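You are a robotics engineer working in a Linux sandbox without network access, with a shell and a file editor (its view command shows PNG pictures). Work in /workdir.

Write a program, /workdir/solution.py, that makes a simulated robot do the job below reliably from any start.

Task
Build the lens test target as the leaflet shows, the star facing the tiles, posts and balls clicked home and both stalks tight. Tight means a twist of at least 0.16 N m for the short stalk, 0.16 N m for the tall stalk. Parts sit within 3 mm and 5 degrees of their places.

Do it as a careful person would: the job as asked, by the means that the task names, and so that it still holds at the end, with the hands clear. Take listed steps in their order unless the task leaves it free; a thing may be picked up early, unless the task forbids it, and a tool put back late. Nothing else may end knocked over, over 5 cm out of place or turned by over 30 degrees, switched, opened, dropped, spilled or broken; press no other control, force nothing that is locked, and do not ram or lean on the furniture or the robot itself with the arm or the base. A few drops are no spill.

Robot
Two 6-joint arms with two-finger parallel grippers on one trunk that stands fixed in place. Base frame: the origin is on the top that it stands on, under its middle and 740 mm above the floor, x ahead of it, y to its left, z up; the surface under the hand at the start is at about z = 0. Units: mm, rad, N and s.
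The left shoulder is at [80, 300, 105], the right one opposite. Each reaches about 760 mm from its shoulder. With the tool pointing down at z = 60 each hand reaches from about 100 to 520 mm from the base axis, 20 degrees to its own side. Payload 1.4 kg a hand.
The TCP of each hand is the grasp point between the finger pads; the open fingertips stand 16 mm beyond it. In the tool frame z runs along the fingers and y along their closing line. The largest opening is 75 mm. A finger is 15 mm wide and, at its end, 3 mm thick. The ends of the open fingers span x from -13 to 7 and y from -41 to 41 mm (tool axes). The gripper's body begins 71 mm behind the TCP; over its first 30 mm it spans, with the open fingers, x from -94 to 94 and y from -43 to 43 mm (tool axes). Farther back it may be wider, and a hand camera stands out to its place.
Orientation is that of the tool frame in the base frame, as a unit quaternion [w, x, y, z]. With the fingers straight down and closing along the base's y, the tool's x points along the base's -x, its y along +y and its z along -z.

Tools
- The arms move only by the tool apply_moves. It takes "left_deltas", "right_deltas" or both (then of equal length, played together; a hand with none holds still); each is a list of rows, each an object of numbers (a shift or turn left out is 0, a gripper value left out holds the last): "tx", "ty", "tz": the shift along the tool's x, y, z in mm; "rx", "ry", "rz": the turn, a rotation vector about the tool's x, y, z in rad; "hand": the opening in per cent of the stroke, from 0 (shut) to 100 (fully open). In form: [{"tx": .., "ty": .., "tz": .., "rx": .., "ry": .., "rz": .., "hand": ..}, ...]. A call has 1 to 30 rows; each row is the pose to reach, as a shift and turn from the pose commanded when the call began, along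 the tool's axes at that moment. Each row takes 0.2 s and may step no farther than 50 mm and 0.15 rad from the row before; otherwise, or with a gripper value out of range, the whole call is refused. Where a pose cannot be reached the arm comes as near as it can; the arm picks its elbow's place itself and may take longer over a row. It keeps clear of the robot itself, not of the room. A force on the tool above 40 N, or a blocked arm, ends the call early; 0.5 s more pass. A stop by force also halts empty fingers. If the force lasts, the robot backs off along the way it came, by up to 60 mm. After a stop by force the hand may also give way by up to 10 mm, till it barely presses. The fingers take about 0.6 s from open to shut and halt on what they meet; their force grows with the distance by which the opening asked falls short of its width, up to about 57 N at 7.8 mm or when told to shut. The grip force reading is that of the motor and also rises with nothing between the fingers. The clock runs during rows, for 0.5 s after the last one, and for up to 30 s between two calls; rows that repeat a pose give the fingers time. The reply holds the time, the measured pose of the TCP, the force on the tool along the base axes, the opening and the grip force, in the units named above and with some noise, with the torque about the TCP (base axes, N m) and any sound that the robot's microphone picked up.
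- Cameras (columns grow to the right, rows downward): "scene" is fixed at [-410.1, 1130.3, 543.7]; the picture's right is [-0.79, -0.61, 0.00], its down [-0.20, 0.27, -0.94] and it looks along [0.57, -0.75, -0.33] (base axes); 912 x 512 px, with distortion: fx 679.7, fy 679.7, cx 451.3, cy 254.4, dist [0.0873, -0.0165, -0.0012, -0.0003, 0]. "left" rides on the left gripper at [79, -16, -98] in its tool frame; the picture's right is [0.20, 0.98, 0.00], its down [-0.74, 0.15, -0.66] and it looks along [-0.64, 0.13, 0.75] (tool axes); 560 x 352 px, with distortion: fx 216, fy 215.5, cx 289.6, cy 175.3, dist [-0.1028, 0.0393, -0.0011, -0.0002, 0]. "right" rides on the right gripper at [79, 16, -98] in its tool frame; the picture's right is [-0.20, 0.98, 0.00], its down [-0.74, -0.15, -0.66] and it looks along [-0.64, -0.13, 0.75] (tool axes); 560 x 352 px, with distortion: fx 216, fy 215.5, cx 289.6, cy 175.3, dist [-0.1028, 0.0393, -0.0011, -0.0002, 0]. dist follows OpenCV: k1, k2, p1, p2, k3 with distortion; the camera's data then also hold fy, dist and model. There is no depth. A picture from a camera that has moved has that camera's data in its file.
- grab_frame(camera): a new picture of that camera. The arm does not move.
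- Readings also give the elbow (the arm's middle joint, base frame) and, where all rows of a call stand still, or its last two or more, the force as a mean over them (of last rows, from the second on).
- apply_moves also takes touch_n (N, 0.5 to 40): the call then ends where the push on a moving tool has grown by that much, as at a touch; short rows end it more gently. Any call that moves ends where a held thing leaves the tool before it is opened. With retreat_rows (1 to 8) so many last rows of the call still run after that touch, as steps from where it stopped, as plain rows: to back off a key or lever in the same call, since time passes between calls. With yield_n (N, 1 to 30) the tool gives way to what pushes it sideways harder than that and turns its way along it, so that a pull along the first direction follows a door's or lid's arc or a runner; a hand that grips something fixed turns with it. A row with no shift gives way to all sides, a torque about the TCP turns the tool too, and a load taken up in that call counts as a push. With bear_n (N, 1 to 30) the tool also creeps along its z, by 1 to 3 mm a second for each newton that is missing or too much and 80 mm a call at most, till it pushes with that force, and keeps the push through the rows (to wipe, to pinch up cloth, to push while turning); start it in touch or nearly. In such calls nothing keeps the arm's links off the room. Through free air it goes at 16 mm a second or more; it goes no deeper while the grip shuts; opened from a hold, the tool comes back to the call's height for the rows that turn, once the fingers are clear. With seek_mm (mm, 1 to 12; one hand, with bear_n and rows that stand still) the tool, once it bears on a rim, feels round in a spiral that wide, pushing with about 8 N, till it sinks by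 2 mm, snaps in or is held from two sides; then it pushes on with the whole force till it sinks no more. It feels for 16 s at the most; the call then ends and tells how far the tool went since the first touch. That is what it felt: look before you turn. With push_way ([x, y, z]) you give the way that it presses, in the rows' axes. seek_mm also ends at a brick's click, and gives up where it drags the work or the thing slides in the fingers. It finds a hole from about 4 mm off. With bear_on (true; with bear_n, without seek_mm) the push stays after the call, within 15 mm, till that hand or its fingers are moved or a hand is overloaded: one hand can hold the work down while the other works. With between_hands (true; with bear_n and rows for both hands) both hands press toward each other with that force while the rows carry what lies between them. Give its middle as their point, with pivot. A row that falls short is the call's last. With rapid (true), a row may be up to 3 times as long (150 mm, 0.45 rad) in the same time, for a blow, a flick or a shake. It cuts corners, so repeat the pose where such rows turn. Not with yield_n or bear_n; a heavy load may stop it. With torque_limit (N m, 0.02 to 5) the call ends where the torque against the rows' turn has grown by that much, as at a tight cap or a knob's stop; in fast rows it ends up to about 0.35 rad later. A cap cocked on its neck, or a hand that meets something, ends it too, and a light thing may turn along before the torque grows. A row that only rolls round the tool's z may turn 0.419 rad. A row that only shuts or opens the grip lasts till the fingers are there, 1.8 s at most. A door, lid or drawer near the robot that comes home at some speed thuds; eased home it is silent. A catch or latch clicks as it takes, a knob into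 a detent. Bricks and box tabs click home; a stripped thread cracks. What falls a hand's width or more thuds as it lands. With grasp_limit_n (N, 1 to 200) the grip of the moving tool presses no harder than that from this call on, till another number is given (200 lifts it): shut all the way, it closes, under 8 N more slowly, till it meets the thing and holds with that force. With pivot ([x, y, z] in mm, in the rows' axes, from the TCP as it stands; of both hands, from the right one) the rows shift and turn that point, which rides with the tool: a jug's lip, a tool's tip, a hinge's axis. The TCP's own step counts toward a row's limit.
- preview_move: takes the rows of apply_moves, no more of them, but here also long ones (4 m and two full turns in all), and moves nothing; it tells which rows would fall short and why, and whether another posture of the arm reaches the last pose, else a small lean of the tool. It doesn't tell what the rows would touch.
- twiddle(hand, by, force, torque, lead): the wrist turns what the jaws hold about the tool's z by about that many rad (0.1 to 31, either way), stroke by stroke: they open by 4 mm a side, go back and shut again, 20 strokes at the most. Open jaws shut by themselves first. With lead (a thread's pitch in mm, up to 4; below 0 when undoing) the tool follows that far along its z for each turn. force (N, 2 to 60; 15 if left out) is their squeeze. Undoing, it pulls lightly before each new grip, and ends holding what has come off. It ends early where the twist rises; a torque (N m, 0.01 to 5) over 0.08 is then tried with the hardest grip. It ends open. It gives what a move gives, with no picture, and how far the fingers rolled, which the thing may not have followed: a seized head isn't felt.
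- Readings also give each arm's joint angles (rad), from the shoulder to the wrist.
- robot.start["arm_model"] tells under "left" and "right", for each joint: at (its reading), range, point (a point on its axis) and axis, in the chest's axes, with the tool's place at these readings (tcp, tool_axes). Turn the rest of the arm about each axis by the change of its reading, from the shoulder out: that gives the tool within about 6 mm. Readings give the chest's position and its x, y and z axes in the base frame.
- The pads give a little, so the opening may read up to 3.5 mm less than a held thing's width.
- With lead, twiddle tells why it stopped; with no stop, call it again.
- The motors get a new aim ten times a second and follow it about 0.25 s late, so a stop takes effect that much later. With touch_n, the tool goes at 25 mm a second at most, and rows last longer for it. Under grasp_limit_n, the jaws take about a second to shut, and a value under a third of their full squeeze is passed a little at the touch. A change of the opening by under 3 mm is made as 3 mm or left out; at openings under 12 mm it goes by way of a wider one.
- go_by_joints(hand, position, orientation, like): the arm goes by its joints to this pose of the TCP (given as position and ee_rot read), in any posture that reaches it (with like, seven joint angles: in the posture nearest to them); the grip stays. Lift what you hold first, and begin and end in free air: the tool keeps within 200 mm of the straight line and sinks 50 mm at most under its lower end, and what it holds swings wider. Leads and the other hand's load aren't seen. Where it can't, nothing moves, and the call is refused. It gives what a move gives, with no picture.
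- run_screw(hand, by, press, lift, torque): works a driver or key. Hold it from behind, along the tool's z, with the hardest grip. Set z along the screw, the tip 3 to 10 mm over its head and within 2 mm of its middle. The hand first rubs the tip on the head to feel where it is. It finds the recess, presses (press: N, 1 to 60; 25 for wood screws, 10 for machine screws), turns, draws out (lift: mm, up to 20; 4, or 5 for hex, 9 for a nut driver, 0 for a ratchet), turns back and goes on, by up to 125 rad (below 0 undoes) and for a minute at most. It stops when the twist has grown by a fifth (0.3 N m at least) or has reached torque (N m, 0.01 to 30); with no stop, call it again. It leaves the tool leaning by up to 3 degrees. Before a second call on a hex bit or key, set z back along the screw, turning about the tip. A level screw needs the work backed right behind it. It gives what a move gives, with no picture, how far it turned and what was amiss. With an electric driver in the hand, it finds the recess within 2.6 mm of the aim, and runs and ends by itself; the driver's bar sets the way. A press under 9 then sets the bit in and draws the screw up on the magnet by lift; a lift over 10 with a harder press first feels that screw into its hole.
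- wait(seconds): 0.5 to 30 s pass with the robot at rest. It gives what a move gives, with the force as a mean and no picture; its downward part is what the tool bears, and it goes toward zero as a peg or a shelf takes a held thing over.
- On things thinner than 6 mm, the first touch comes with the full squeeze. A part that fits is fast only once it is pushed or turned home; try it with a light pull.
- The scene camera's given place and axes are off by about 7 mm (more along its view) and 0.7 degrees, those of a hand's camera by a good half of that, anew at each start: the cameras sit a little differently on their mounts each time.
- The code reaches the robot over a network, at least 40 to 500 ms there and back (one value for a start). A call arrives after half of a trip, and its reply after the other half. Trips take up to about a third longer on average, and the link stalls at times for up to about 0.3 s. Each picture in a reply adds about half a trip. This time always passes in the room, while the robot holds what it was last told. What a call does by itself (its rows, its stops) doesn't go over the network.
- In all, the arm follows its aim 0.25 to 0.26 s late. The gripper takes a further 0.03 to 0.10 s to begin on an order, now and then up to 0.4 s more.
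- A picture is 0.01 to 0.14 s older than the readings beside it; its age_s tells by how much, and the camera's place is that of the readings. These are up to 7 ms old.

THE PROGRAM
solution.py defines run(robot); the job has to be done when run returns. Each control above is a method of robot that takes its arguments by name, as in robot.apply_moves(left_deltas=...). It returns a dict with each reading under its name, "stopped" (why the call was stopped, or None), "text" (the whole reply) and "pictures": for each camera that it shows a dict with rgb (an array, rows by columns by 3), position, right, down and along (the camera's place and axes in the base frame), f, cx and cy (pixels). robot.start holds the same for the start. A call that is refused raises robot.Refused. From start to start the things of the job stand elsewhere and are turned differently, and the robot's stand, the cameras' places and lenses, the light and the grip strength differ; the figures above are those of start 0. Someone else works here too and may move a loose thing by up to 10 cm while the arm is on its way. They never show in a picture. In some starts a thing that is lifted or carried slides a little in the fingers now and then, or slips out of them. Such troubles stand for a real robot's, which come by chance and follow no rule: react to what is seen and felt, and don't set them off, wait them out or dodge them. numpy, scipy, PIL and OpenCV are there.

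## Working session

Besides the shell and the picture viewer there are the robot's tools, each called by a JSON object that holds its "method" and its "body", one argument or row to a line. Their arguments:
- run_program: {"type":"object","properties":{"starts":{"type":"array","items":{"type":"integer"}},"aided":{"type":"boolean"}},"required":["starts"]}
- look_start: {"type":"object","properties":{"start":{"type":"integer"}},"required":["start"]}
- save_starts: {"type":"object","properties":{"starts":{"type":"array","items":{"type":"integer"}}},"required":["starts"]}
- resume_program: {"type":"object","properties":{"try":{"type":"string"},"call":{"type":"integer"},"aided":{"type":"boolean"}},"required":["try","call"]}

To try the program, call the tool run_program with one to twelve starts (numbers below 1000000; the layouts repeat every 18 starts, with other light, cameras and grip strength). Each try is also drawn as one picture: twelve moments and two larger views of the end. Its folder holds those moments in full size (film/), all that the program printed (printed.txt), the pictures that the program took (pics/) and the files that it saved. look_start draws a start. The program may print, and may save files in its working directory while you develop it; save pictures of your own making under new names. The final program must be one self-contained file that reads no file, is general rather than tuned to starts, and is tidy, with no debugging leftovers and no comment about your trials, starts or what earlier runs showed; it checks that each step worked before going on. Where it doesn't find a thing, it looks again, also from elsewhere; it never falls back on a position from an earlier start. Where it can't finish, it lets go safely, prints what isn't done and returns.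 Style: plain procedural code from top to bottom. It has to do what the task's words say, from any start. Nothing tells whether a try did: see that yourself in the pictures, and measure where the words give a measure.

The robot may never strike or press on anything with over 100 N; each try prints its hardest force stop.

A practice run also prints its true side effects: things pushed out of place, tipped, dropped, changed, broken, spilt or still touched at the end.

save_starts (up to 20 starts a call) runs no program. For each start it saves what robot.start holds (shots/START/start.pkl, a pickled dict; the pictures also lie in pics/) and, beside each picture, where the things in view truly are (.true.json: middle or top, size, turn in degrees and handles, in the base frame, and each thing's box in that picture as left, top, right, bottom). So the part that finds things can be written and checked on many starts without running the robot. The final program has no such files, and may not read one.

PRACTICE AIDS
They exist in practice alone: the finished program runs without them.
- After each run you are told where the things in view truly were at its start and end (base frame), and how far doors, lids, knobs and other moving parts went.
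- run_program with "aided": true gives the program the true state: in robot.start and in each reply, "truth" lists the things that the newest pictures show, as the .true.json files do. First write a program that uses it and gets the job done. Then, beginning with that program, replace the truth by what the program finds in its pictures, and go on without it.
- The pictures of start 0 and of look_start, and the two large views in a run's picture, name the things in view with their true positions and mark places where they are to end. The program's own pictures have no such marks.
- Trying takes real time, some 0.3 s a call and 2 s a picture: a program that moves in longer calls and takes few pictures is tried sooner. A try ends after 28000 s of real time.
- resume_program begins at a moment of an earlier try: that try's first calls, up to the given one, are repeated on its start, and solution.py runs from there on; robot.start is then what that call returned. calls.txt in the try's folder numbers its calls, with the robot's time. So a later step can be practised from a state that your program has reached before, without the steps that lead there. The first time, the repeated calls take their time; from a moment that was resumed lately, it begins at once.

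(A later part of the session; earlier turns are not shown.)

```bash
sed -n 850,1290p /workdir/solution.py
```

```text
def drive(world, arm, joints, count):
    """In touch with something: takes the arm's aim to these joints, wherever the tool itself stays."""
    return send(world, arm, np.linspace(arm.aim, joints, count + 1)[1:], start=arm.aim)


def retrace(world, arm, rows, **options):
    """In touch with something: takes the arm's aim along rows of joints, from the nearest one on."""
    return send(world, arm, rows[np.abs(rows - arm.aim).sum(1).argmin():], start=arm.aim, **options)


def drive_to(world, arm, tool, pace=4):
    """In touch with something: aims the tool at a true pose."""
    joints = joints_for(arm, tool, arm.play)[0]
    step = gap(*arm_chain(arm.name, np.array([joints, arm.aim]))[0])
    return drive(world, arm, joints, min(30, int(max(np.linalg.norm(step[:3]) / pace, np.linalg.norm(step[3:]) / 0.05)) + 1))


def press(world, arm, tool, point, forces):
    """Presses straight down on a point from a tool pose with each of the forces, till something snaps.
    The soft joints are aimed beyond that pose by as much as they give way, so that the tool keeps it."""
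    home, snaps = joints_for(arm, tool, arm.play)[0], world.snaps
    held, points, axes = arm_chain(arm.name, home)
    torques, trim = (np.cross(point - points, -EZ) * axes).sum(1) / 1000, np.zeros(6)
    for force in forces:
        wanted = home + force * torques * LINK_GIVE
        aim = wanted + force * torques * MOTOR_GIVE + trim
        if np.linalg.norm(gap(arm_chain(arm.name, aim)[0], held)[:3]) > LONGEST_LEAD:
            break
        reply = drive(world, arm, aim, 4)
        trim[3:] += (wanted - arm.joints)[3:]
        if world.snaps > snaps or reply["stopped"] or np.linalg.norm(arm.force) > 34:
            break


def spaced(arm, curve, pace):
    """Rows along a dense curve of joints that start and end gently; pace is the longest step in mm."""
    tools = arm_chain(arm.name, curve)[0]
    steps = gap(tools[1:], tools[:-1])
    effort = np.max([np.linalg.norm(steps[:, :3], axis=1) / pace, np.linalg.norm(steps[:, 3:], axis=1) / 0.135,
                     np.abs(np.diff(curve, axis=0)).max(1) / 0.2], 0)
    done = np.r_[0, np.cumsum(effort + 1e-9)]
    count = int(np.ceil(done[-1])) + (2 if done[-1] > 1 else 0)
    strides = np.minimum(1, 0.45 * np.minimum(np.arange(count) + 1, count - np.arange(count)))
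    while strides.sum() < done[-1] and count > 1:
        strides = np.insert(strides, count // 2, 1)
    marks = np.cumsum(strides) / strides.sum() * done[-1]
    return np.stack([np.interp(marks, done, column) for column in curve.T], -1)


def follow(world, arm, curve, opening=None, pace=42):
    """Follows a curve of joints through free air."""
    marks = spaced(arm, curve, pace)
    for piece in np.array_split(marks, 1 + (len(marks) - 1) // 22):
        rows = spaced(arm, np.vstack([arm.joints, piece]), pace)
        reply = send(world, arm, rows, opening)
        miss = gap(arm_chain(arm.name, rows[-1])[0], arm_chain(arm.name, arm.joints)[0])
        if reply["stopped"] or np.linalg.norm(miss[:3]) > 20 or np.linalg.norm(miss[3:]) > 0.15:
            arm.balks += 1
            raise NoWay(f"the {arm.name} arm was held up ({reply['stopped'] or 'it fell short'})")


def bezier(corners, count):
    share = np.linspace(0, 1, count)[:, None]
    return np.hstack([(1 - share) ** 3, 3 * share * (1 - share) ** 2, 3 * share ** 2 * (1 - share), share ** 3]) @ corners


def within_range(joints):
    """The nearest joints that keep off their ends and leave the elbow bent."""
    return np.clip(joints, JOINT_LOW + [0.05, 0.05, 0.6, 0.05, 0.05, 0.05], JOINT_HIGH - 0.05)


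def displaced(arm, joints, shift):
    """Joints that shift the tool. Where the arm does not reach that far, it tilts the tool to get there."""
    goal = shifted(arm_chain(arm.name, joints)[0], shift)
    joints = within_range(arm_solve(arm.name, goal)[0])
    for _ in range(8):
        tool, points, axes = arm_chain(arm.name, joints)
        slopes = np.cross(axes, tool[..., None, :3, 3] - points)
        step = (goal - tool)[..., None, :3, 3] @ np.linalg.pinv(slopes)
        joints = within_range(joints + step[..., 0, :].clip(-0.2, 0.2))
    return joints


def way_out(arm, joints, spheres, obstacles):
    """The direction, from straight up to straight back, in which the hand best gets clear."""
    back = -arm_chain(arm.name, joints)[0][:3, 2]
    ways = unit(np.array([EZ, EZ + back, back]))
    rows = displaced(arm, joints, ways[:, None] * np.array([10, 20, 35, 55])[:, None])
    return ways[np.argmax(arm_room(arm, rows, spheres, obstacles, 16).sum(1) - [0, 0.5, 1])]


def route(world, arm, start, goal, spheres, obstacles):
    """A curve of joints that keeps well clear, but for its ends, or None.
    The best of some arches is bent further at random for as long as it comes too near to something."""
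    hazards = (obstacles, arm_shapes(world.arms[OTHER[arm.name]], BERTH))
    first, last = (np.array([arm_room(arm, joints[None], spheres, things) for things in hazards]) for joints in (start, goal))
    leave, arrive = (way_out(arm, joints, spheres, obstacles) for joints in (start, goal))
    arches = [(0, 0, 0.33), (50, 50, 0.2), (90, 90, 0), (160, 160, 0.1), (160, 40, 0), (40, 160, 0), (160, 160, 0), (260, 260, 0)]
    best = Record(cost=np.inf)
    for attempt in range(100):
        if attempt < len(arches):
            rise, fall, share = arches[attempt]
            middle = np.array([displaced(arm, start + share * (goal - start), rise * leave),
                               displaced(arm, goal + share * (start - goal), fall * arrive)])
        else:
            middle = within_range(best.middle + world.dice.normal(size=(2, 6)) * [1, 1, 1, 1.6, 1.6, 2] * world.dice.uniform(0.02, 0.3))
        curve = bezier(np.vstack([start, middle, goal]), 200)
        rows = spaced(arm, curve, 10)
        ways = np.cumsum(np.linalg.norm(np.diff(arm_chain(arm.name, np.vstack([start, rows]))[0][:, :3, 3], axis=0), axis=1))
        wanted = np.minimum(16, np.minimum(first + 0.15 * ways, last + 0.15 * (ways[-1] - ways)) - 1.5)
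        gaps = np.array([arm_room(arm, rows, spheres, things) for things in hazards])
        lacks = np.maximum(wanted - gaps, 0)
        clear = lacks.max() < 6 and (gaps > np.minimum(first, last).clip(None, 5) - 2).all() and np.abs(curve[:, 4]).max() < 1.4
        cost = (lacks ** 2).sum() + 100 * (not clear) + ways[-1] / 100
        if cost < best.cost:
            best = Record(cost=cost, middle=middle, curve=curve if clear else None)
        if clear and not lacks.any():
            return curve
    return best.curve


def get_clear(world, arm, spheres, obstacles):
    """Draws the empty hand out from among things, till these spheres on its tool have room or it comes nearer to something."""
    own = hand_spheres(arm.name, arm.width)
    rows = displaced(arm, arm.joints, way_out(arm, arm.joints, own, obstacles) * np.arange(0, 121, 10)[:, None])
    gaps = arm_room(arm, rows, own, obstacles, 8)
    count = arm_room(arm, rows[np.minimum.accumulate(gaps) > min(gaps[0], 4) - 3], spheres, obstacles, 8).argmax()
    if count:
        follow(world, arm, np.vstack([arm.joints, rows[1:count + 1]]))


def travel(world, arm, goal, opening=None):
    """Takes an arm, with what it holds, to these joints round all known things.
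    It goes by way of higher poses if need be, or if it was held up the last time."""
    obstacles = obstacles_for(world, arm)
    spheres = hand_spheres(arm.name, opening or arm.width, arm.load and (arm.load.form, arm.grasp))
    if arm.load is None:
        get_clear(world, arm, spheres, obstacles)
    ends = [displaced(arm, joints, 70 * way_out(arm, joints, spheres, obstacles)) for joints in (arm.joints, goal)]
    for stops in (2 * [[], ends, [mirrored(arm.name, RAISED)]])[arm.balks % 3:][:3]:
        stops, curves = [joints for joints in stops if arm_room(arm, joints[None], spheres, obstacles)[0] > 10], []
        for start, end in itertools.pairwise([arm.joints, *stops, goal]):
            curves.append(route(world, arm, start, end, spheres, obstacles))
            if curves[-1] is None:
                break
        else:
            for curve in curves:
                follow(world, arm, curve, opening, 34 if arm.load else 42)
            arm.balks = 0
            return
    raise NoWay(f"there is no clear way for the {arm.name} arm")


# ---------------------------------------------------------------- looking round

# Joints of the right arm (the left mirrors them) from which its camera sees all of its side of the table.
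LOOKOUTS = np.array([[0.7, -0.6, 2.0, 1.3, 0.4, -0.6], [0.2, 0.2, 1.5, 1.3, 0.6, -1.6], [-0.1, 0.0, 1.6, 1.3, 0.3, -1.8],
                     [-0.6, -0.7, 2.1, 1.4, 0.5, -1.9], [-0.4, 0.1, 1.4, 1.0, -0.5, -1.9], [-1.0, 0.3, 1.3, 1.4, 0.5, -1.9],
                     [-1.7, 0.2, 1.6, 1.4, 0.9, -1.6], [-0.7, -0.7, 2.1, 1.3, -0.5, 0.9], [1.6, 0.0, 1.8, 1.4, -0.8, 1.9],
                     [0.0, -0.4, 2.2, 1.1, -0.8, 1.9]])
UNSEEN = shape([block((-300, 900), (-900, 900), (0, 145), spacing=5000),
                solid([(x + 0.28 * z, y, z) for x in (435, 900) for y in (-900, 900) for z in (0, 330)], spacing=5000)])


def aim_view(arm, view):
    """Sets a hand camera's view where the arm's calibration puts it."""
    tool = true_tool(arm, view.joints, view.play)
    view.at = tool @ arm.mount
    view.screens = [(fingers(arm.name, view.width), tool)] + view.blockers


def snap(world, arm):
    view = make_view(world.robot.grab_frame(camera=arm.name)["pictures"][arm.name])
    view.hand, view.joints, view.play, view.width = arm.name, arm.joints, arm.play, arm.width
    view.blockers = arm_shapes(arm)[:1] + arm_shapes(world.arms[OTHER[arm.name]]) + world.trunk
    aim_view(arm, view)
    return view


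def is_parked(arm):
    return np.abs(arm.joints - mirrored(arm.name, PARKED)).max() < 0.1


def park(world, arm):
    """Takes an arm out of the way. If it is hemmed in, the other arm goes first."""
    other = world.arms[OTHER[arm.name]]
    try:
        if not is_parked(arm):
            travel(world, arm, mirrored(arm.name, PARKED))
    except NoWay:
        for one in (other, arm):
            travel(world, one, mirrored(one.name, PARKED))


def tour(world, arm, stray=0.0):
    """Pictures from the lookouts of one arm, or from poses that stray so far from them."""
    park(world, world.arms[OTHER[arm.name]])
    views, obstacles = [], obstacles_for(world, arm)
    for number, joints in enumerate(LOOKOUTS):
        joints = within_range(mirrored(arm.name, joints) + world.dice.uniform(-stray, stray, 6)) if stray else mirrored(arm.name, joints)
        if not stray or arm_room(arm, joints[None], hand_spheres(arm.name, 35), obstacles)[0] > 20:
            with contextlib.suppress(NoWay):
                travel(world, arm, joints, 35 if number % 3 == 0 else 13)
                views.append(snap(world, arm))
    return views


def viewpoints(world, arm, target, near, far, count=200, aside=0):
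    """Up to so many sets of joints, picked at random, from which the camera sees a point past all known things; and the camera's poses.
    The point shows above the fingers, by up to an angle aside of the picture's middle."""
    ways = unit(world.dice.normal(size=(10 * count, 3)) + 0.5 * EZ)
    ways[:, 2] = np.abs(ways[:, 2])
    rolls, pans = world.dice.uniform(-1, 1, (2, len(ways), 1))
    rot = swing(EZ, -ways) @ turn(np.pi * rolls * EZ) @ turn(aside * pans * EY) @ turn(-18 * DEG * EX)
    cameras = pose(target + ways * world.dice.uniform(near, far, (len(ways), 1)), rot)
    joints, margin = joints_for(arm, cameras @ inverse(arm.mount))
    keep, obstacles = np.flatnonzero(margin > 0.12)[:count], obstacles_for(world, arm)
    hazards = obstacles + arm_shapes(world.arms[OTHER[arm.name]], BERTH - 12)
    keep = keep[arm_room(arm, joints[keep], hand_spheres(arm.name, 13), hazards, 30) > 28] if len(keep) else keep
    lines = target + ways[keep, None] * np.linspace(45, near, 16)[:, None]
    keep = keep[room(lines, np.zeros(16), obstacles) > 2] if len(keep) else keep
    return joints[keep], cameras[keep]


def look_round(world, target):
    """Pictures of a place from several sides, taken with the fingers well above whatever may lie there."""
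    views, ways = [], np.zeros((1, 3))
    for arm in sorted(world.arms.values(), key=lambda arm: np.linalg.norm(arm_foot(arm.name) - target)):
        if len(views) > 3:
            break
        park(world, world.arms[OTHER[arm.name]])
        joints, cameras = viewpoints(world, arm, target, 220, 420, 600, 30 * DEG)
        sights, ranges = unit(cameras[:, :3, 3] - target), np.linalg.norm(cameras[:, :3, 3] - target, axis=1)
        ahead = (sights * cameras[:, :3, 2]).sum(1) ** 2
        merits = (arm_chain(arm.name, joints)[0][:, 2, 3] > 130) * (sights[:, 2] > 0.55) * ahead / ranges
        for _ in range(min(4 - len(views) // 2, np.count_nonzero(merits))):
            index = (merits * cdist(sights, ways).min(1)).argmax()
            ways = np.vstack([ways, sights[index]])
            with contextlib.suppress(NoWay):
                travel(world, arm, joints[index], 13)
                views.append(snap(world, arm))
    return views


def new_world(robot):
    trunk = [(POLE, np.eye(4))] + [(PEDESTAL, pose(arm_foot(hand))) for hand in SIDE]
    arms = {hand: Record(name=hand, fault=np.zeros(len(FAULT_SPREAD)), mount=camera_mount(hand), sightings=[], load=None,
                         grasp=None, joints=read_joints(hand, robot.start), aim=None, play=0.0, balks=0) for hand in SIDE}
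    world = Record(robot=robot, arms=arms, trunk=trunk, fixtures=trunk, floors=[(UNSEEN, np.eye(4))],
                   parts=new_parts(), snaps=0, astray=False, dice=np.random.default_rng(1), mishaps=(Failed, robot.Refused, ValueError))
    note(world, robot.start)
    return world


def rise(world):
    """Leans both arms back, which lifts the hands straight off whatever they stand over."""
    for arm in world.arms.values():
        lean = np.clip(arm.joints[1] + 0.6, 0, 0.4) * np.eye(6)[1]
        follow(world, arm, np.linspace(arm.joints, arm.joints - lean, 20))


# ---------------------------------------------------------------- finding the base and calibrating on it

def measure_mount(arm, views):
    """Finds from the fingers' outline how the camera sits on the gripper."""
    views = [Record(**dict(vars(view), at=camera_mount(arm.name), screens=[])) for view in views]
    same = [view for view in views if abs(view.width - views[0].width) < 0.5][:3]
    anchor, prior = np.eye(4), belief(4, 0.4)
    starts = pose(list(itertools.product((-4, 0, 4), (-3, 3), (-4, 0, 4))))
    at = fits(fingers(arm.name, views[0].width), starts, same, (12, 8, 5, 3), prior, anchor).at
    for view in views:
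        result = fit_shape(fingers(arm.name, view.width), at, [view], (3, 2), prior, anchor)
        if result.support > 0.5:
            at, anchor, prior = result.at, result.at, prior + result.info
    arm.mount = inverse(at) @ camera_mount(arm.name)


def level_grid(step, low, high):
    x, y = np.meshgrid(np.arange(low[0], high[0], step), np.arange(low[1], high[1], step), indexing="ij")
    return np.stack([x, y, 0 * x], -1).astype(float)


def tints(view, white=(0, 0), screens=()):
    """A picture as brightness against the table, redness and blueness against the white, and roughness.
    It holds NaN where the robot or the screens hide the table."""
    height, width = view.rgb.shape[:2]
    spots = np.stack(np.meshgrid(np.arange(1.5, width, 4), np.arange(1.5, height, 4)), -1)
    flat = (spots - view.lens[2:]) / view.lens[:2]
    for _ in range(4):
        flat = flat + 0.8 * (spots - pixels(view, flat)) / view.lens[:2]
    rays = np.dstack([flat, np.ones(flat.shape[:2])]).reshape(-1, 3) @ view.at[:3, :3].T
    ground = view.at[:3, 3] + rays * view.at[2, 3] / np.maximum(-rays[:, 2:], 0.1)
    clear = unscreened(view, ground, view.screens + list(screens), 2).reshape(spots.shape[:2])
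    table = clear & (np.abs(ground - [280, 0, 0]) < [340, 760, 1]).all(1).reshape(clear.shape)
    red, green, blue = cv2.split(np.log(cv2.GaussianBlur(view.rgb.astype(np.float32), (0, 0), 0.8) + 3))
    level = np.percentile(green[2::4, 2::4][table if table.any() else ~table], 65)
    rough = cv2.blur(np.abs(green - cv2.blur(green, (5, 5))), (5, 5))
    image = np.dstack([green - level, red - green - white[0], blue - green - white[1], rough]).astype(np.float32)
    image[cv2.resize(clear.astype(np.float32), (width, height)) < 0.9] = np.nan
    return image


def tints_at(view, image, points):
    spots, inside = project(view, points, 1)
    return np.where(inside[..., None], read_at(image, spots), np.nan)


def mean_seen(values, least=0.3):
    """The mean over the first axis of all that is not NaN."""
    return np.nansum(values, 0) / (np.isfinite(values).sum(0) + least)


def swept(field, points, values, yaw, step):
    """For each cell of a level field, the sum of the values times the field at the points round it."""
    cells = np.round(points[:, :2] @ turn(yaw * EZ)[:2, :2].T / step).astype(int)
    half = np.abs(cells).max()
    kernel = np.zeros((2 * half + 1, 2 * half + 1), np.float32)
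    np.add.at(kernel, tuple((cells + half).T), values)
    return cv2.filter2D(field.astype(np.float32), -1, kernel, borderType=cv2.BORDER_CONSTANT)


def plate_likeness(image):
    """The plate is darker and less red than the table and the mat."""
    return np.clip(-2 * (image[..., :1] + image[..., 1:2]), 0, 1)


def guess_base(views):
    """The place of the plate, as far as uncalibrated views tell it."""
    grid = level_grid(6, (60, -660), (660, 660)) + BASE_TOP * EZ
    dark = mean_seen(np.array([plate_likeness(tints_at(view, tints(view), grid))[..., 0] for view in views]))
    patch = level_grid(3, (-135, -185), (136, 186)).reshape(-1, 3)
    inside = (np.abs(patch[:, :2]) < BASE.high[:2]).all(1)
    yaws = np.arange(-40, 41, 4) * DEG
    scores = np.array([swept(dark, patch, np.where(inside, 1 / inside.sum(), -1 / (~inside).sum()), yaw, 6) for yaw in yaws])
    yaw, i, j = np.unravel_index(scores.argmax(), scores.shape)
    return pose(grid[i, j], turn(yaws[yaw] * EZ))


def likely_turns(view, base):
    """The few poses of the base, turned about the camera, whose outline best parts dark from light."""
    edge = BASE.solids[0].edges[::3]
    edge = edge[np.abs(edge[:, 2] + 0.4) < 0.01]
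    outward = edge[:, 6:9] * [1, 1, 0] + edge[:, 9:12] * [1, 1, 0]
    steps = itertools.product(np.arange(-0.14, 0.15, 0.02), np.arange(-0.14, 0.15, 0.02), np.arange(-0.2, 0.21, 0.04))
    poses = view.at @ pose(rot=turn(list(steps))) @ inverse(view.at) @ base
    image = plate_likeness(tints(view))
    inner, outer = (tints_at(view, image, carry(poses, edge[:, :3] + out * outward))[..., 0] for out in (-7, 14))
    return poses[np.argsort(-mean_seen((inner - outer).T, 8))[[0, 4, 12]]]


def sight_base(world, arm, view, wide=False):
    """Fits the base in one view. A good fit joins the arm's sightings."""
    aim_view(arm, view)
    prior, screens = belief(15, 3), loose_things(world)
    if len(seen_edges(view, BASE, world.base, screens)[0]) < (200 if wide else 60):
        return
    if wide:
        result = fits(BASE, likely_turns(view, world.base), [view], (10, 7, 5, 3, 2), prior)
    else:
        starts = view.at @ pose(rot=turn(ring(0.025, 0, count=5))) @ inverse(view.at) @ world.base
        result = fits(BASE, [world.base, *starts], [view], (6, 4, 3, 2), prior, world.base, screens)
    if result.support > 0.45 and result.count >= 60:
        arm.sightings.append(Record(joints=view.joints, play=view.play, base=world.base, seen=inverse(view.at) @ result.at,
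                                    noise=np.linalg.inv(result.info + prior)))


def resight(world, views, wide=False):
    """Calibrates both arms anew on these views."""
    for arm in world.arms.values():
        arm.sightings = []
        for view in views:
            if view.hand == arm.name:
                sight_base(world, arm, view, wide)
        calibrate(arm)
    for view in views:
        aim_view(world.arms[view.hand], view)


def study_base(world, arm):
    """More pictures of the base, each from where the arm's calibration is most in doubt."""
    park(world, world.arms[OTHER[arm.name]])
    joints, cameras = viewpoints(world, arm, world.base[:3, 3], 190, 360)
    joints = joints[(unit(cameras[:, :3, 3] - world.base[:3, 3])[:, 2] > 0.5) & (arm_chain(arm.name, joints)[0][:, 2, 3] > 100)]
    slopes, views = [fault_slopes(arm, row, 0, arm_chain(arm.name, row)[0][:3, 3])[:3] for row in joints], []
    for _ in range(min(6, len(joints))):
        index = np.argmax([np.trace(slope @ arm.doubt @ slope.T) for slope in slopes])
        slopes[index] = 0 * slopes[index]
        with contextlib.suppress(NoWay):
            travel(world, arm, joints[index], 13)
            views.append(snap(world, arm))
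            sight_base(world, arm, views[-1])
            calibrate(arm)
    return views


def calibrate_on_base(world, views):
    """Finds the base, and with it the faults of both arms and the colour of the mat in their cameras."""
    world.base = guess_base(views)
    for wide in (True, True, False):
        resight(world, views, wide)
        drift = np.mean([gap(mounts(arm)[0] @ world.base, world.base) for arm in world.arms.values()], 0)
        world.base[:] = nudge(world.base, -drift * [1, 1, 0, 0, 0, 1])
        for arm in world.arms.values():
            calibrate(arm)
    for view in views:
        aim_view(world.arms[view.hand], view)
    world.mat = world.base
    mat = level_grid(10, MAT.low + 20, MAT.high - 20).reshape(-1, 3) + MAT.high[2] * EZ
    mat = carry(world.mat, mat[np.abs(mat[:, 1]) > BASE.high[1] + 30])
    for arm in world.arms.values():
        arm.white = np.nanmedian(np.vstack([tints_at(view, tints(view), mat) for view in views if view.hand == arm.name]), 0)[1:3]


# ---------------------------------------------------------------- finding the parts

CELL = 3.0
LEVELS = (7, 20, 45, 75, 100)


def floor_at(world, points):
    """The height of the table, the mat or the plate under points."""
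    def over(form, at):
        local = carry(inverse(at), points)[..., :2]
        return ((local > form.low[:2]) & (local < form.high[:2])).all(-1)

    return np.where(over(BASE, world.base), BASE_TOP, MAT_TOP * over(MAT, world.mat))


def known_things(world, without=None):
    """What may hide a part: pairs of shape and pose."""
    return [(BASE, world.base), (HOLDERS, world.mat), (LEAFLET, world.mat)] + loose_things(world, without)


def likeness(tint, colour):
    """From 0 to 1: how like a colour, and how unlike the bare mat and table, the tints are."""
    def near(name):
        mean, spread = np.array(COLOURS[name], np.float32)
        return np.exp(-((((tint - mean) / spread) ** 2).sum(-1) / 5) ** 2)

    return near(colour) * (1 - np.maximum(near("mat"), near("table")))
```

```bash
sed -n 1290,1700p /workdir/solution.py
```

```text
    return near(colour) * (1 - np.maximum(near("mat"), near("table")))


def tint_map(world, views, low, high, screens):
    """The median tints that the views show, past the screens, at points on some levels over the floor."""
    grid = level_grid(CELL, low, high)
    grid[..., 2] = floor_at(world, grid)
    images, levels = [tints(view, world.arms[view.hand].white, screens) for view in views], []
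    for height in LEVELS:
        rows = []
        for strip in np.array_split(grid + height * EZ, 4):
            stack = np.sort([tints_at(view, image, strip) for view, image in zip(views, images)], 0)
            count = np.isfinite(stack).sum(0, keepdims=True)
            middle = sum(np.take_along_axis(stack, index, 0)[0] for index in ((count - 1) // 2, count // 2)) / 2
            rows.append(np.where(count[0] > 1, middle, 0))
        levels.append(np.concatenate(rows))
    return Record(points=grid, tints=levels)


def resting(form, rest):
    """The tilted shape with its middle over the origin and its lowest point on z = 0."""
    lowest = min(carry(rest, piece.corners)[:, 2].min() - piece.bevel for piece in form.solids)
    return shifted(rest, -np.r_[carry(rest, form.centre)[:2], lowest])


def candidates(chart, part, count=3):
    """The poses in which the part's sections best match the map, for each way that it can lie."""
    form, found = part.form, []
    colours = sorted({piece.colour for piece in form.solids} - {None})
    fields = {colour: [likeness(tint, colour) for tint in chart.tints] for colour in colours}
    patch = level_grid(CELL / 2, [-form.radius - 12] * 2, [form.radius + 12] * 2).reshape(-1, 3)
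    for rest in (resting(form, rest) for rest in part.rests):
        local = carry(inverse(rest), np.concatenate([patch + height * EZ for height in LEVELS]))
        away, sections = distances(form, local, 20).reshape(len(LEVELS), -1), []
        for colour in colours:
            own = distances(shape([piece for piece in form.solids if piece.colour == colour]), local, 20).reshape(away.shape)
            inside, around = own < 1, (away > 6) & (own < 14)
            values = (inside / (inside.sum() + 1) - 0.6 * around / (around.sum() + 1)) / len(colours)
            sections += [(field, patch[row != 0], row[row != 0]) for field, row in zip(fields[colour], values) if row.any()]
        yaws = np.arange(0, 2 * np.pi, 7 / form.radius) if tilt(rest) > 0.1 or not form.round_z else [0]
        best, best_yaw = np.zeros((2,) + chart.points.shape[:2])
        for yaw in yaws:
            score = sum(swept(*section, yaw, CELL) for section in sections)
            best, best_yaw = np.maximum(score, best), np.where(score > best, yaw, best_yaw)
        for _ in range(count):
            cell = np.unravel_index(best.argmax(), best.shape)
            found.append((best[cell], pose(chart.points[cell], turn(best_yaw[cell] * EZ)) @ rest))
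            best[np.linalg.norm(chart.points - chart.points[cell], axis=-1) < 20] = 0
    top = max(score for score, _ in found)
    return [at for score, at in found if score > max(0.08, 0.5 * top)]


def read_print(view, at, screens):
    """The pose of the chart, slid and turned in its plane, in which its print best matches a view."""
    face, step = at @ FACE, 1.25
    grid = level_grid(step, (-130, -110), (130, 110))
    spots, seen = project(view, carry(face, grid))
    seen &= unscreened(view, carry(face, grid.reshape(-1, 3)), view.screens + screens).reshape(seen.shape)
    light = np.log(read_at(view.rgb, spots).mean(2) + 10)
    field = np.clip(light - cv2.blur(light, (9, 9)), -0.4, 0.4) * seen
    patch = level_grid(step / 2, (-70, -47), (70, 47))
    ink = np.zeros(patch.shape[:2], np.float32)
    cv2.fillPoly(ink, [np.round((corners[:, 1::-1] + (47, 70)) * 32 / step).astype(np.int32) for corners in INK], 1, shift=4)
    values, yaws = (cv2.blur(ink, (18, 18)) - ink).ravel(), np.arange(-36, 37, 1.5) * DEG
    scores = np.array([swept(field, patch.reshape(-1, 3), values, yaw, step) for yaw in yaws])
    best, row, column = np.unravel_index(scores.argmax(), scores.shape)
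    return face @ pose(grid[row, column], turn(yaws[best] * EZ)) @ inverse(FACE)


def fit_print(views, at, screens):
    """Fits the chart, near this pose, in the views that face its print; None if there is no such view."""
    views = [view for view in views if len(seen_edges(view, CHART, at, screens)[0]) > 280]
    starts = [read_print(view, at, screens) for view in views]
    return fits(CHART, starts, views, (4, 3, 2, 2), belief(3, 2), None, screens) if views else None


def glitters(form, at, views, screens):
    """Whether the brightness on a ball departs from smooth shading, as on a mirror; None if too little of it shows."""
    flat = np.vstack([ring(radius, 0, count=3 * radius) for radius in range(2, 15, 2)])
    cap, centre = flat + np.sqrt(19 ** 2 - (flat ** 2).sum(1, keepdims=True)) * EZ, carry(at, BALL_MIDDLE * EZ)
    misses = []
    for view in views:
        points = centre + cap @ swing(EZ, view.at[:3, 3] - centre).T
        spots, seen = project(view, points)
        seen &= unscreened(view, points, view.screens + screens + [(shape(form.solids[1:]), at)], 2)
        if seen.mean() > 0.5:
            light, terms = np.log(read_at(view.rgb, spots[seen]) + 3).mean(1), np.c_[cap, np.ones(len(cap))][seen]
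            misses.append(np.median(np.abs(light - terms @ np.linalg.lstsq(terms, light, rcond=None)[0])))
    return bool(np.median(misses) > 0.065) if misses else None


def colour_match(form, at, views, screens):
    """From 0 to 1: how well the views show the colours of the shape's solids, and show them nowhere round it."""
    matches, spills = [], [0.0]
    painted = [piece for piece in form.solids if piece.colour]
    if painted[0].ball and glitters(form, at, views, screens) is (painted[0].colour != "mirror"):
        return 0.0
    for piece in painted:
        middle = piece.corners.mean(0)
        inner = middle + 6 * np.vstack([np.eye(3), -np.eye(3)]) if piece.ball else middle + 0.6 * (piece.corners - middle)
        others = [(shape([other]), at) for other in painted if other.colour != piece.colour]
        points, values = carry(at, inner), []
        for view in views:
            values.extend(likeness(tints_at(view, view.tint, points[unscreened(view, points, screens + others)]), piece.colour))
        matches.append((np.nansum(values) + 0.5) / (np.isfinite(values).sum() + 1))
    for view in views:
        points, ways, _, contour = seen_edges(view, form, at, screens)
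        points, ways = carry(at, points[contour]), ways[contour] @ at[:3, :3].T
        beyond = points + np.cross(ways, view.at[:3, 3] - points) * 3.5 / view.lens[0]
        tint = tints_at(view, view.tint, beyond[unscreened(view, beyond, screens + [(form, at)] * (not painted[0].ball), 0)])
        spills.extend(np.max([likeness(tint, piece.colour) for piece in painted], 0))
    return np.mean(matches) * (1 - np.nanmean(spills)) ** 2


def best_views(world, views, form, at, screens, count):
    """The views that show a shape largest."""
    sizes = [len(seen_edges(view, form, at, screens)[0]) / np.linalg.norm(view.at[:3, 3] - carry(at, form.centre)) ** 2
             for view in views]
    chosen = [views[index] for index in np.argsort(sizes)[::-1][:count] if sizes[index] > 0.2 * max(sizes)]
    for view in chosen:
        if not hasattr(view, "tint"):
            view.tint = tints(view, world.arms[view.hand].white)
    return chosen


def rivals(world, part, at):
    """The poses that are easily mistaken for this one."""
    form, middle = part.form, carry(at, part.form.centre)
    if part.kind not in ("tile", "ball"):
        length = at[:3, np.argmax(form.high - form.low)]
        turned = [at @ spin(EZ, angle * DEG) for angle in (45, 90, 135)] if part.kind == "post" else []
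        return turned + [shifted(at, length * slide) for slide in (-15, -7, 7, 15) if abs(length[2]) < 0.7]
    spot = pose([*middle[:2], floor_at(world, middle)])
    yaws = (0, 30, 60, 90, 120, 150) if part.kind == "tile" else range(0, 360, 40)
    return [spot @ spin(EZ, yaw * DEG) @ resting(form, rest) for rest in part.rests
            for yaw in (yaws if tilt(rest) > 0.1 else yaws[:1 if form.round_z else 3])]


def appraise(world, part, starts, views, prior=belief((6, 6, 4), (5, 5, 15)), slack=1.2, rounds=3):
    """Fits a part from several first poses, then from the rivals of the best.
    Gives the result whose edges and colours agree best, with that score."""
    screens, best = known_things(world, part), Record(score=0.0, support=0.0)
    for _ in range(rounds):
        before = best.score
        for at in starts:
            near = best_views(world, views, part.form, at, screens, 5)
            result = fit_shape(part.form, at, near, (7, 5, 3, 2), prior, None, screens, slack)
            if result.support > best.score and room(carry(result.at, part.form.centre)[None], np.zeros(1), screens) > 0:
                result.colour = colour_match(part.form, result.at, near, screens)
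                result.score = result.support * (0.2 + 0.8 * result.colour) * result.count / (result.count + 20)
                best = result if result.score > best.score else best
        if best.score < before + 0.03 or best.score > 0.7:
            return best
        starts = rivals(world, part, best.at)
    return best


FINDING_ORDER = ("post", "chart", "ramp", "rail", "tile", "stalk", "ball")
TABLE_LOW, TABLE_HIGH = np.array([-30, -780]), np.array([600, 780])


def credible(part, result):
    """Bare steel looks much like the mat and the chart shows little from above, so less is asked of them.
    Clear edges make up for a doubtful colour."""
    return result.score > {"post": 0.09, "chart": 0.15}.get(part.kind, 0.2) or result.support > 0.65 and result.colour > 0.1


def settled(world, part, at):
    """A fitted pose put down on the floor, and levelled if it nearly lies in one of the part's ways."""
    centre = pose(part.form.centre)
    for rest in part.rests:
        up = at[:3, :3] @ rest[2, :3]
        if part.form.round_z:
            up = unit(at[:3, 2] * rest[2, 2] + unit(EZ - at[:3, 2] * at[2, 2]) * np.hypot(*rest[2, :2]))
        if np.linalg.norm(up - EZ) * part.form.radius < 2.5:
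            at = pose((at @ centre)[:3, 3], swing(up, EZ) @ at[:3, :3]) @ inverse(centre)
    spheres = part_spheres(part.form, at)
    return shifted(at, (floor_at(world, spheres[:, :3]) - spheres[:, 2] + spheres[:, 3]).max() * EZ)


def search(world, parts, views, middle=np.zeros(2), reach=2000):
    """Looks in the views, within reach of a place on the table, for those of the parts that have no pose.
    Of a part that is not found, it notes what looked most like it."""
    low = np.max([middle - reach, TABLE_LOW, world.mat[:2, 3] - WORKPLACE], 0)
    high = np.min([middle + reach, TABLE_HIGH, world.mat[:2, 3] + WORKPLACE], 0)
    for kind in FINDING_ORDER:
        alike = [part for part in parts if part.kind == kind and part.at is None]
        chart = tint_map(world, views, low, high, known_things(world)) if alike else None
        for part in alike:
            result = appraise(world, part, candidates(chart, part), views, slack=2.5)
            part.at = squared(world, part, settled(world, part, result.at)) if credible(part, result) else None
            part.hint = result.at[:3, 3] if result.score else None


def search_plate(world, part, views):
    """Looks for a part on the plate. As both may have the same colour, the places are ranked by their edges alone."""
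    form, grid, others = part.form, carry(world.base, level_grid(5, BASE.low, BASE.high).reshape(-1, 3)), known_things(world)[1:]
    images = [np.minimum(tints(view, screens=others)[..., 3:], 0.04) for view in views]
    poses = [spin(EZ, yaw) @ resting(form, rest) for rest in part.rests for yaw in np.arange(0, 2 * np.pi, 9 / form.radius)]
    scores, starts = np.zeros((len(poses), len(grid))), []
    for at, row in zip(poses, scores) if len(views) > 1 else ():
        edges = [carry(at, outline(form, at, view.at[:3, 3] - world.base[:3, 3], view.lens[0])[0]) for view in views]
        row += mean_seen(np.vstack([tints_at(view, image, grid + edge[::1 + len(edge) // 30, None])[..., 0]
                                    for view, image, edge in zip(views, images, edges)]), 15)
        spheres = part_spheres(form, at)
        row *= room(grid[:, None] + spheres[:, :3], spheres[:, 3], others, 1) > -3
    while len(starts) < 12 and scores.any():
        which, cell = np.unravel_index(scores.argmax(), scores.shape)
        starts.append(shifted(poses[which], grid[cell]))
        scores[:, np.linalg.norm(grid - grid[cell], axis=1) < 12] = 0
    result = appraise(world, part, starts, views, belief((6, 6, 2.5), (5, 5, 15)))
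    if result.support > 0.55 and result.score > 0.13:
        part.at = result.at


def holder_pose(world, part):
    return world.mat @ pose([*HOLDER_PLACES[part.name], MAT.high[2]])


def in_holder(world, part, place):
    return part.name in HOLDER_PLACES and np.linalg.norm(holder_pose(world, part)[:2, 3] - place[:2]) < 12


def squared(world, part, at):
    """A part in its holder may lean, but stands square with it."""
    return pose(at[:3, 3], swing(EZ, at[:3, 2]) @ world.mat[:3, :3]) if in_holder(world, part, at[:3, 3]) and tilt(at) < 0.3 else at


def find_in_holders(world, parts, views):
    """The posts and the chart are first looked for in their holders on the mat, unless they were carried off."""
    held = [part for part in parts if part.name in HOLDER_PLACES and (part.last is None or in_holder(world, part, part.last))]
    for part in held:
        part.at = holder_pose(world, part)
    for part in held:
        result = appraise(world, part, [part.at @ spin(EY, lean * DEG) for lean in (-3, 3)], views, belief((3, 3, 1), 2), rounds=1)
        part.at = squared(world, part, result.at) if credible(part, result) else None


def find(world, part):
    """Looks for a part round where it last was, all over the table, closely at what looked most like it, and on the plate."""
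    for stage in ("last", "hint", "table", "hint", "plate", "last", "table", "hint"):
        place = {"last": part.last, "hint": part.hint, "plate": world.base[:3, 3], "table": np.zeros(3)}[stage]
        if place is None:
            continue
        if stage == "table":
            views, area = [view for arm in world.arms.values() for view in tour(world, arm, 0.12)], ()
        else:
            middle = np.clip(place[:2], TABLE_LOW + 60, TABLE_HIGH - 60)
            views, area = look_round(world, np.r_[middle, BASE_TOP]), (middle, 200)
        if len(views) > 1:
            part.at, part.lost = None, False
            find_in_holders(world, [part], views)
            search(world, [part], views, *area)
            if part.at is None and floor_at(world, place) == BASE_TOP:
                search_plate(world, part, views)
        if part.at is not None and not part.lost:
            return
    part.at, part.lost = None, False
    raise Failed(f"the {part.name} is nowhere to be seen")


def floors_of(world):
    return [(TABLE, np.eye(4)), (MAT, world.mat), (HOLDERS, world.mat), (BASE, world.base)]


def take_stock(world, views):
    """Calibrates on the first views, and finds the base and the parts in them."""
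    for arm in world.arms.values():
        measure_mount(arm, [view for view in views if view.hand == arm.name])
    for view in views:
        aim_view(world.arms[view.hand], view)
    calibrate_on_base(world, views)
    find_in_holders(world, world.parts, views)
    resight(world, views)
    search(world, world.parts, views)
    world.floors = floors_of(world)
    world.fixtures = world.trunk + [(LEAFLET, world.mat), (OUTSKIRTS, world.mat)]


def take_stock_again(world, views):
    """Calibrates anew on more views, and mends the parts' poses by them."""
    resight(world, views)
    for part in world.parts:
        if part.at is not None and part.name not in HOLDER_PLACES:
            result = appraise(world, part, [part.at], views)
            part.at = settled(world, part, result.at) if credible(part, result) else None
    find_in_holders(world, world.parts, views)
    search(world, world.parts, views)


# ---------------------------------------------------------------- choosing grips

# For each kind of part: how far above its seat it first meets the base or what stands on it.
ENTRY = {"tile": POCKET, "post": SOCKET_HEIGHT, "chart": POST_HEIGHT - GROOVE_FOOT, "rail": 13, "ramp": POCKET,
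         "stalk": STUD_HEIGHT, "ball": 9}
HOVER, LIFT, STANDOFF = 12.0, 25.0, 40.0
LOOSE_GAP, WIDE_GAP, NARROW_GAP, RELEASE_GAP = 22.0, 16.0, 8.0, 7.0
CHART_DROPS = (0, 15, 30, 45)
# The cost of putting a part down just anywhere, to plan afresh from there.
DETOUR = 25.0


def pinches(azimuths, width, points, pitches, cost=0.0):
    """Grips that close across z on each point (x, y, z, how far along the fingers it lies, cost).
    At azimuth 0 they close along y; the fingers are pitched from straight down by each angle."""
    grips = []
    for azimuth, point, pitch, flip in itertools.product(azimuths, points, pitches, (0, np.pi)):
        rot = turn(azimuth * DEG * EZ) @ turn(pitch * DEG * EY) @ DOWN @ turn(flip * EZ)
        grips.append((pose(point[:3], rot) @ pose([1, 0, -point[3]]), width, cost + point[4] + (pitch / 70) ** 2))
    return grips


def grip_list(part):
    steep = range(-90, 91, 15)
    if part.kind == "tile":
        return pinches((0, 90), 27.9, [(0, 0, 14.5, 11, 0), (0, 0, 12.5, 11, 0.3), (0, 0, 16, 10.5, 0.3)], range(-40, 41, 10))
    if part.kind == "post":
        points = [(0, 0, z, 3, cost) for z, cost in ((108, 0.3), (90, 0), (70, 0), (50, 0))]
        return pinches((0,), 19.8, points, steep, 0.2) + pinches((90,), 16, points, steep)
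    if part.kind == "chart":
        points = [(0, y, z, 5, (y / 70) ** 2 + (90 - z) / 80) for y in range(-66, 67, 22) for z in (90, 70, 50, 25)]
        return pinches((90,), 4, points, range(-110, 111, 10))
    if part.kind == "rail":
        points = [(0, y, z, 11, (y / 50) ** 2 + (z - 7) / 4) for y in range(-66, 67, 22) for z in (7, 9.5)]
        return pinches((90,), 20, points, range(-70, 71, 10))
    if part.kind == "ramp":
        return pinches((0,), 35.8, [(10, 0, 28, 5, 0), (25, 0, 38, 5, 0.2), (-5, 0, 22, 7, 0.3)], range(-75, 76, 15))
    if part.kind == "stalk":
        top, across = part.form.high[2] - 9, [side * angle for side in (1, -1) for angle in range(30, 141, 10)]
        return (pinches((0, 90), 12.9, [(0, 0, z, 5, abs(top - 13 - z) / 30) for z in np.arange(top - 13, 31, -15)], (0,))
                + pinches((0,), 12.9, [(0, 0, z, along, (along - 8) / 8) for z in (29, top - 9) for along in (8, 11.5)], across)
                + pinches((0,), FOOT_WIDTH, [(0, 0, 7, 7, 0)], across))
    return pinches((0,), 37.9, [(0, 0, BALL_MIDDLE, 4, 0), (0, 0, BALL_MIDDLE, 9, 0.3)], range(-90, 91, 10))


def grips_of(part):
    """The part's grips as arrays: tool pose in the part's frame, width and cost."""
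    if not hasattr(part, "grips"):
        at, width, cost = (np.array(column) for column in zip(*grip_list(part)))
        keep = room(carry(at, BODY_SPHERES[:, :3]), BODY_SPHERES[:, 3], [(part.form, np.eye(4))]) > 8
        part.grips = Record(at=at[keep], width=width[keep], cost=cost[keep], ease=0.0)
    return part.grips


def backed(tool, distance):
    return tool @ pose(-distance * EZ)


def turned_alike(part, at):
    """The poses in which the part fills the same place."""
    return at @ spin(EZ, np.arange(part.turns) * 2 * np.pi / part.turns)


def strain(world, arm, part, stations, openings, ease=0.0):
    """The cost of visiting each row of tool poses at its opening; inf where that is impossible.
    With ease, so many mm less room are asked for."""
    joints, margin = joints_for(arm, stations)
    margin = margin.min(1)
    cost = np.where(margin > 0.04 - 0.015 * ease, 3 * np.clip(1 - margin / 0.25, 0, 1) ** 2, np.inf)
    others = obstacles_for(world, arm, part)[len(world.floors):]
    berth, wide = arm_shapes(world.arms[OTHER[arm.name]], BERTH), hand_spheres(arm.name, STROKE)
    zones = [(KEEP_OFF, pose(arm_foot(hand))) for hand in SIDE]

    def batches():
        for opening in np.unique(openings):
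            rows = np.flatnonzero(np.isfinite(cost) & (openings == opening))
            for first in range(0, len(rows), 100):
                yield rows[first:first + 100], hand_spheres(arm.name, opening)

    for rows, spheres in batches():
        low = room(carry(stations[rows, 0], spheres[:, :3]), spheres[:, 3] + 7 * (spheres[:, 3] > 10), world.floors, 4)
        cost[rows] += np.where(low > 0.3 - ease, 0.8 * (1 - low / 4) ** 2, np.inf)
    for rows, spheres in batches():
        side = arm_room(arm, joints[rows], spheres, others, 12).min(1)
        cost[rows] += np.where(side > 1 - ease / 2, 4 * (1 - side / 12) ** 3, np.inf)
        cost[rows] -= room(carry(stations[rows], spheres[:, :3]), spheres[:, 3], berth, 0).min(1).clip(-12) / 2
        cost[rows] += (12 - room(carry(stations[rows], wide[:, :3]), wide[:, 3], zones, 12).min(1)) ** 2 / 24
    return cost


def cheapest(costs, poses):
    """For each grip, the least of its costs over several poses, and that pose."""
    best = costs.argmin(0)
    return costs[best, np.arange(costs.shape[1])], poses[best]


def pick_poses(world, part, at, loosely):
    """The poses that grips may assume for a part that lies so, and their costs. Closing fingers true up a slight twist."""
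    if part.form.round_z and tilt(at) < 0.3:
        return turned_alike(part, at)[::2], 0
    if part.form.round_z:
        at = at @ spin(EZ, np.arctan2(-at[2, 1], -at[2, 0]))
    if part.kind == "chart":
        return at @ spin(EY, np.array([0, -2, -4]) * DEG), np.array([0, 0.5, 1.5])
    if not loosely:
        return at[None], 0
    most, middle = (0.9, BALL_MIDDLE * EZ) if part.kind == "ball" else (0.6, part.form.centre)
    shares = np.linspace(0.15, 1, 80)
    return at @ pose(middle, turn(most * shares[:, None] * unit(world.dice.normal(size=(80, 3))))) @ pose(-middle), 7 * shares ** 2


def pick_costs(world, arm, part, at, spare, loosely=False):
    """For each grip: the cost of taking the part with the fingers so much wider than it, and the pose that this assumes."""
    grips, (poses, extra) = grips_of(part), pick_poses(world, part, at, loosely)
    tools = (poses[:, None] @ grips.at).reshape(-1, 4, 4)
    stations = np.stack([tools, backed(tools, 15), backed(tools, STANDOFF), shifted(tools, LIFT * EZ)], 1)
    costs = strain(world, arm, part, stations, np.tile(grips.width + spare, len(poses)))
    costs += 6 * tools[:, 2, 1] ** 2 + 0.5 * (1 + tools[:, 2, 2]) + (spare < WIDE_GAP)
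    for hand, tool in part.shunned:
        costs += 4 * (hand == arm.name) * np.exp(-((gap(tools, tool) / [40, 40, 40, 0.4, 0.4, 0.4]) ** 2).sum(1))
    return cheapest(costs.reshape(len(poses), -1) + np.reshape(extra, (-1, 1)), poses)
```

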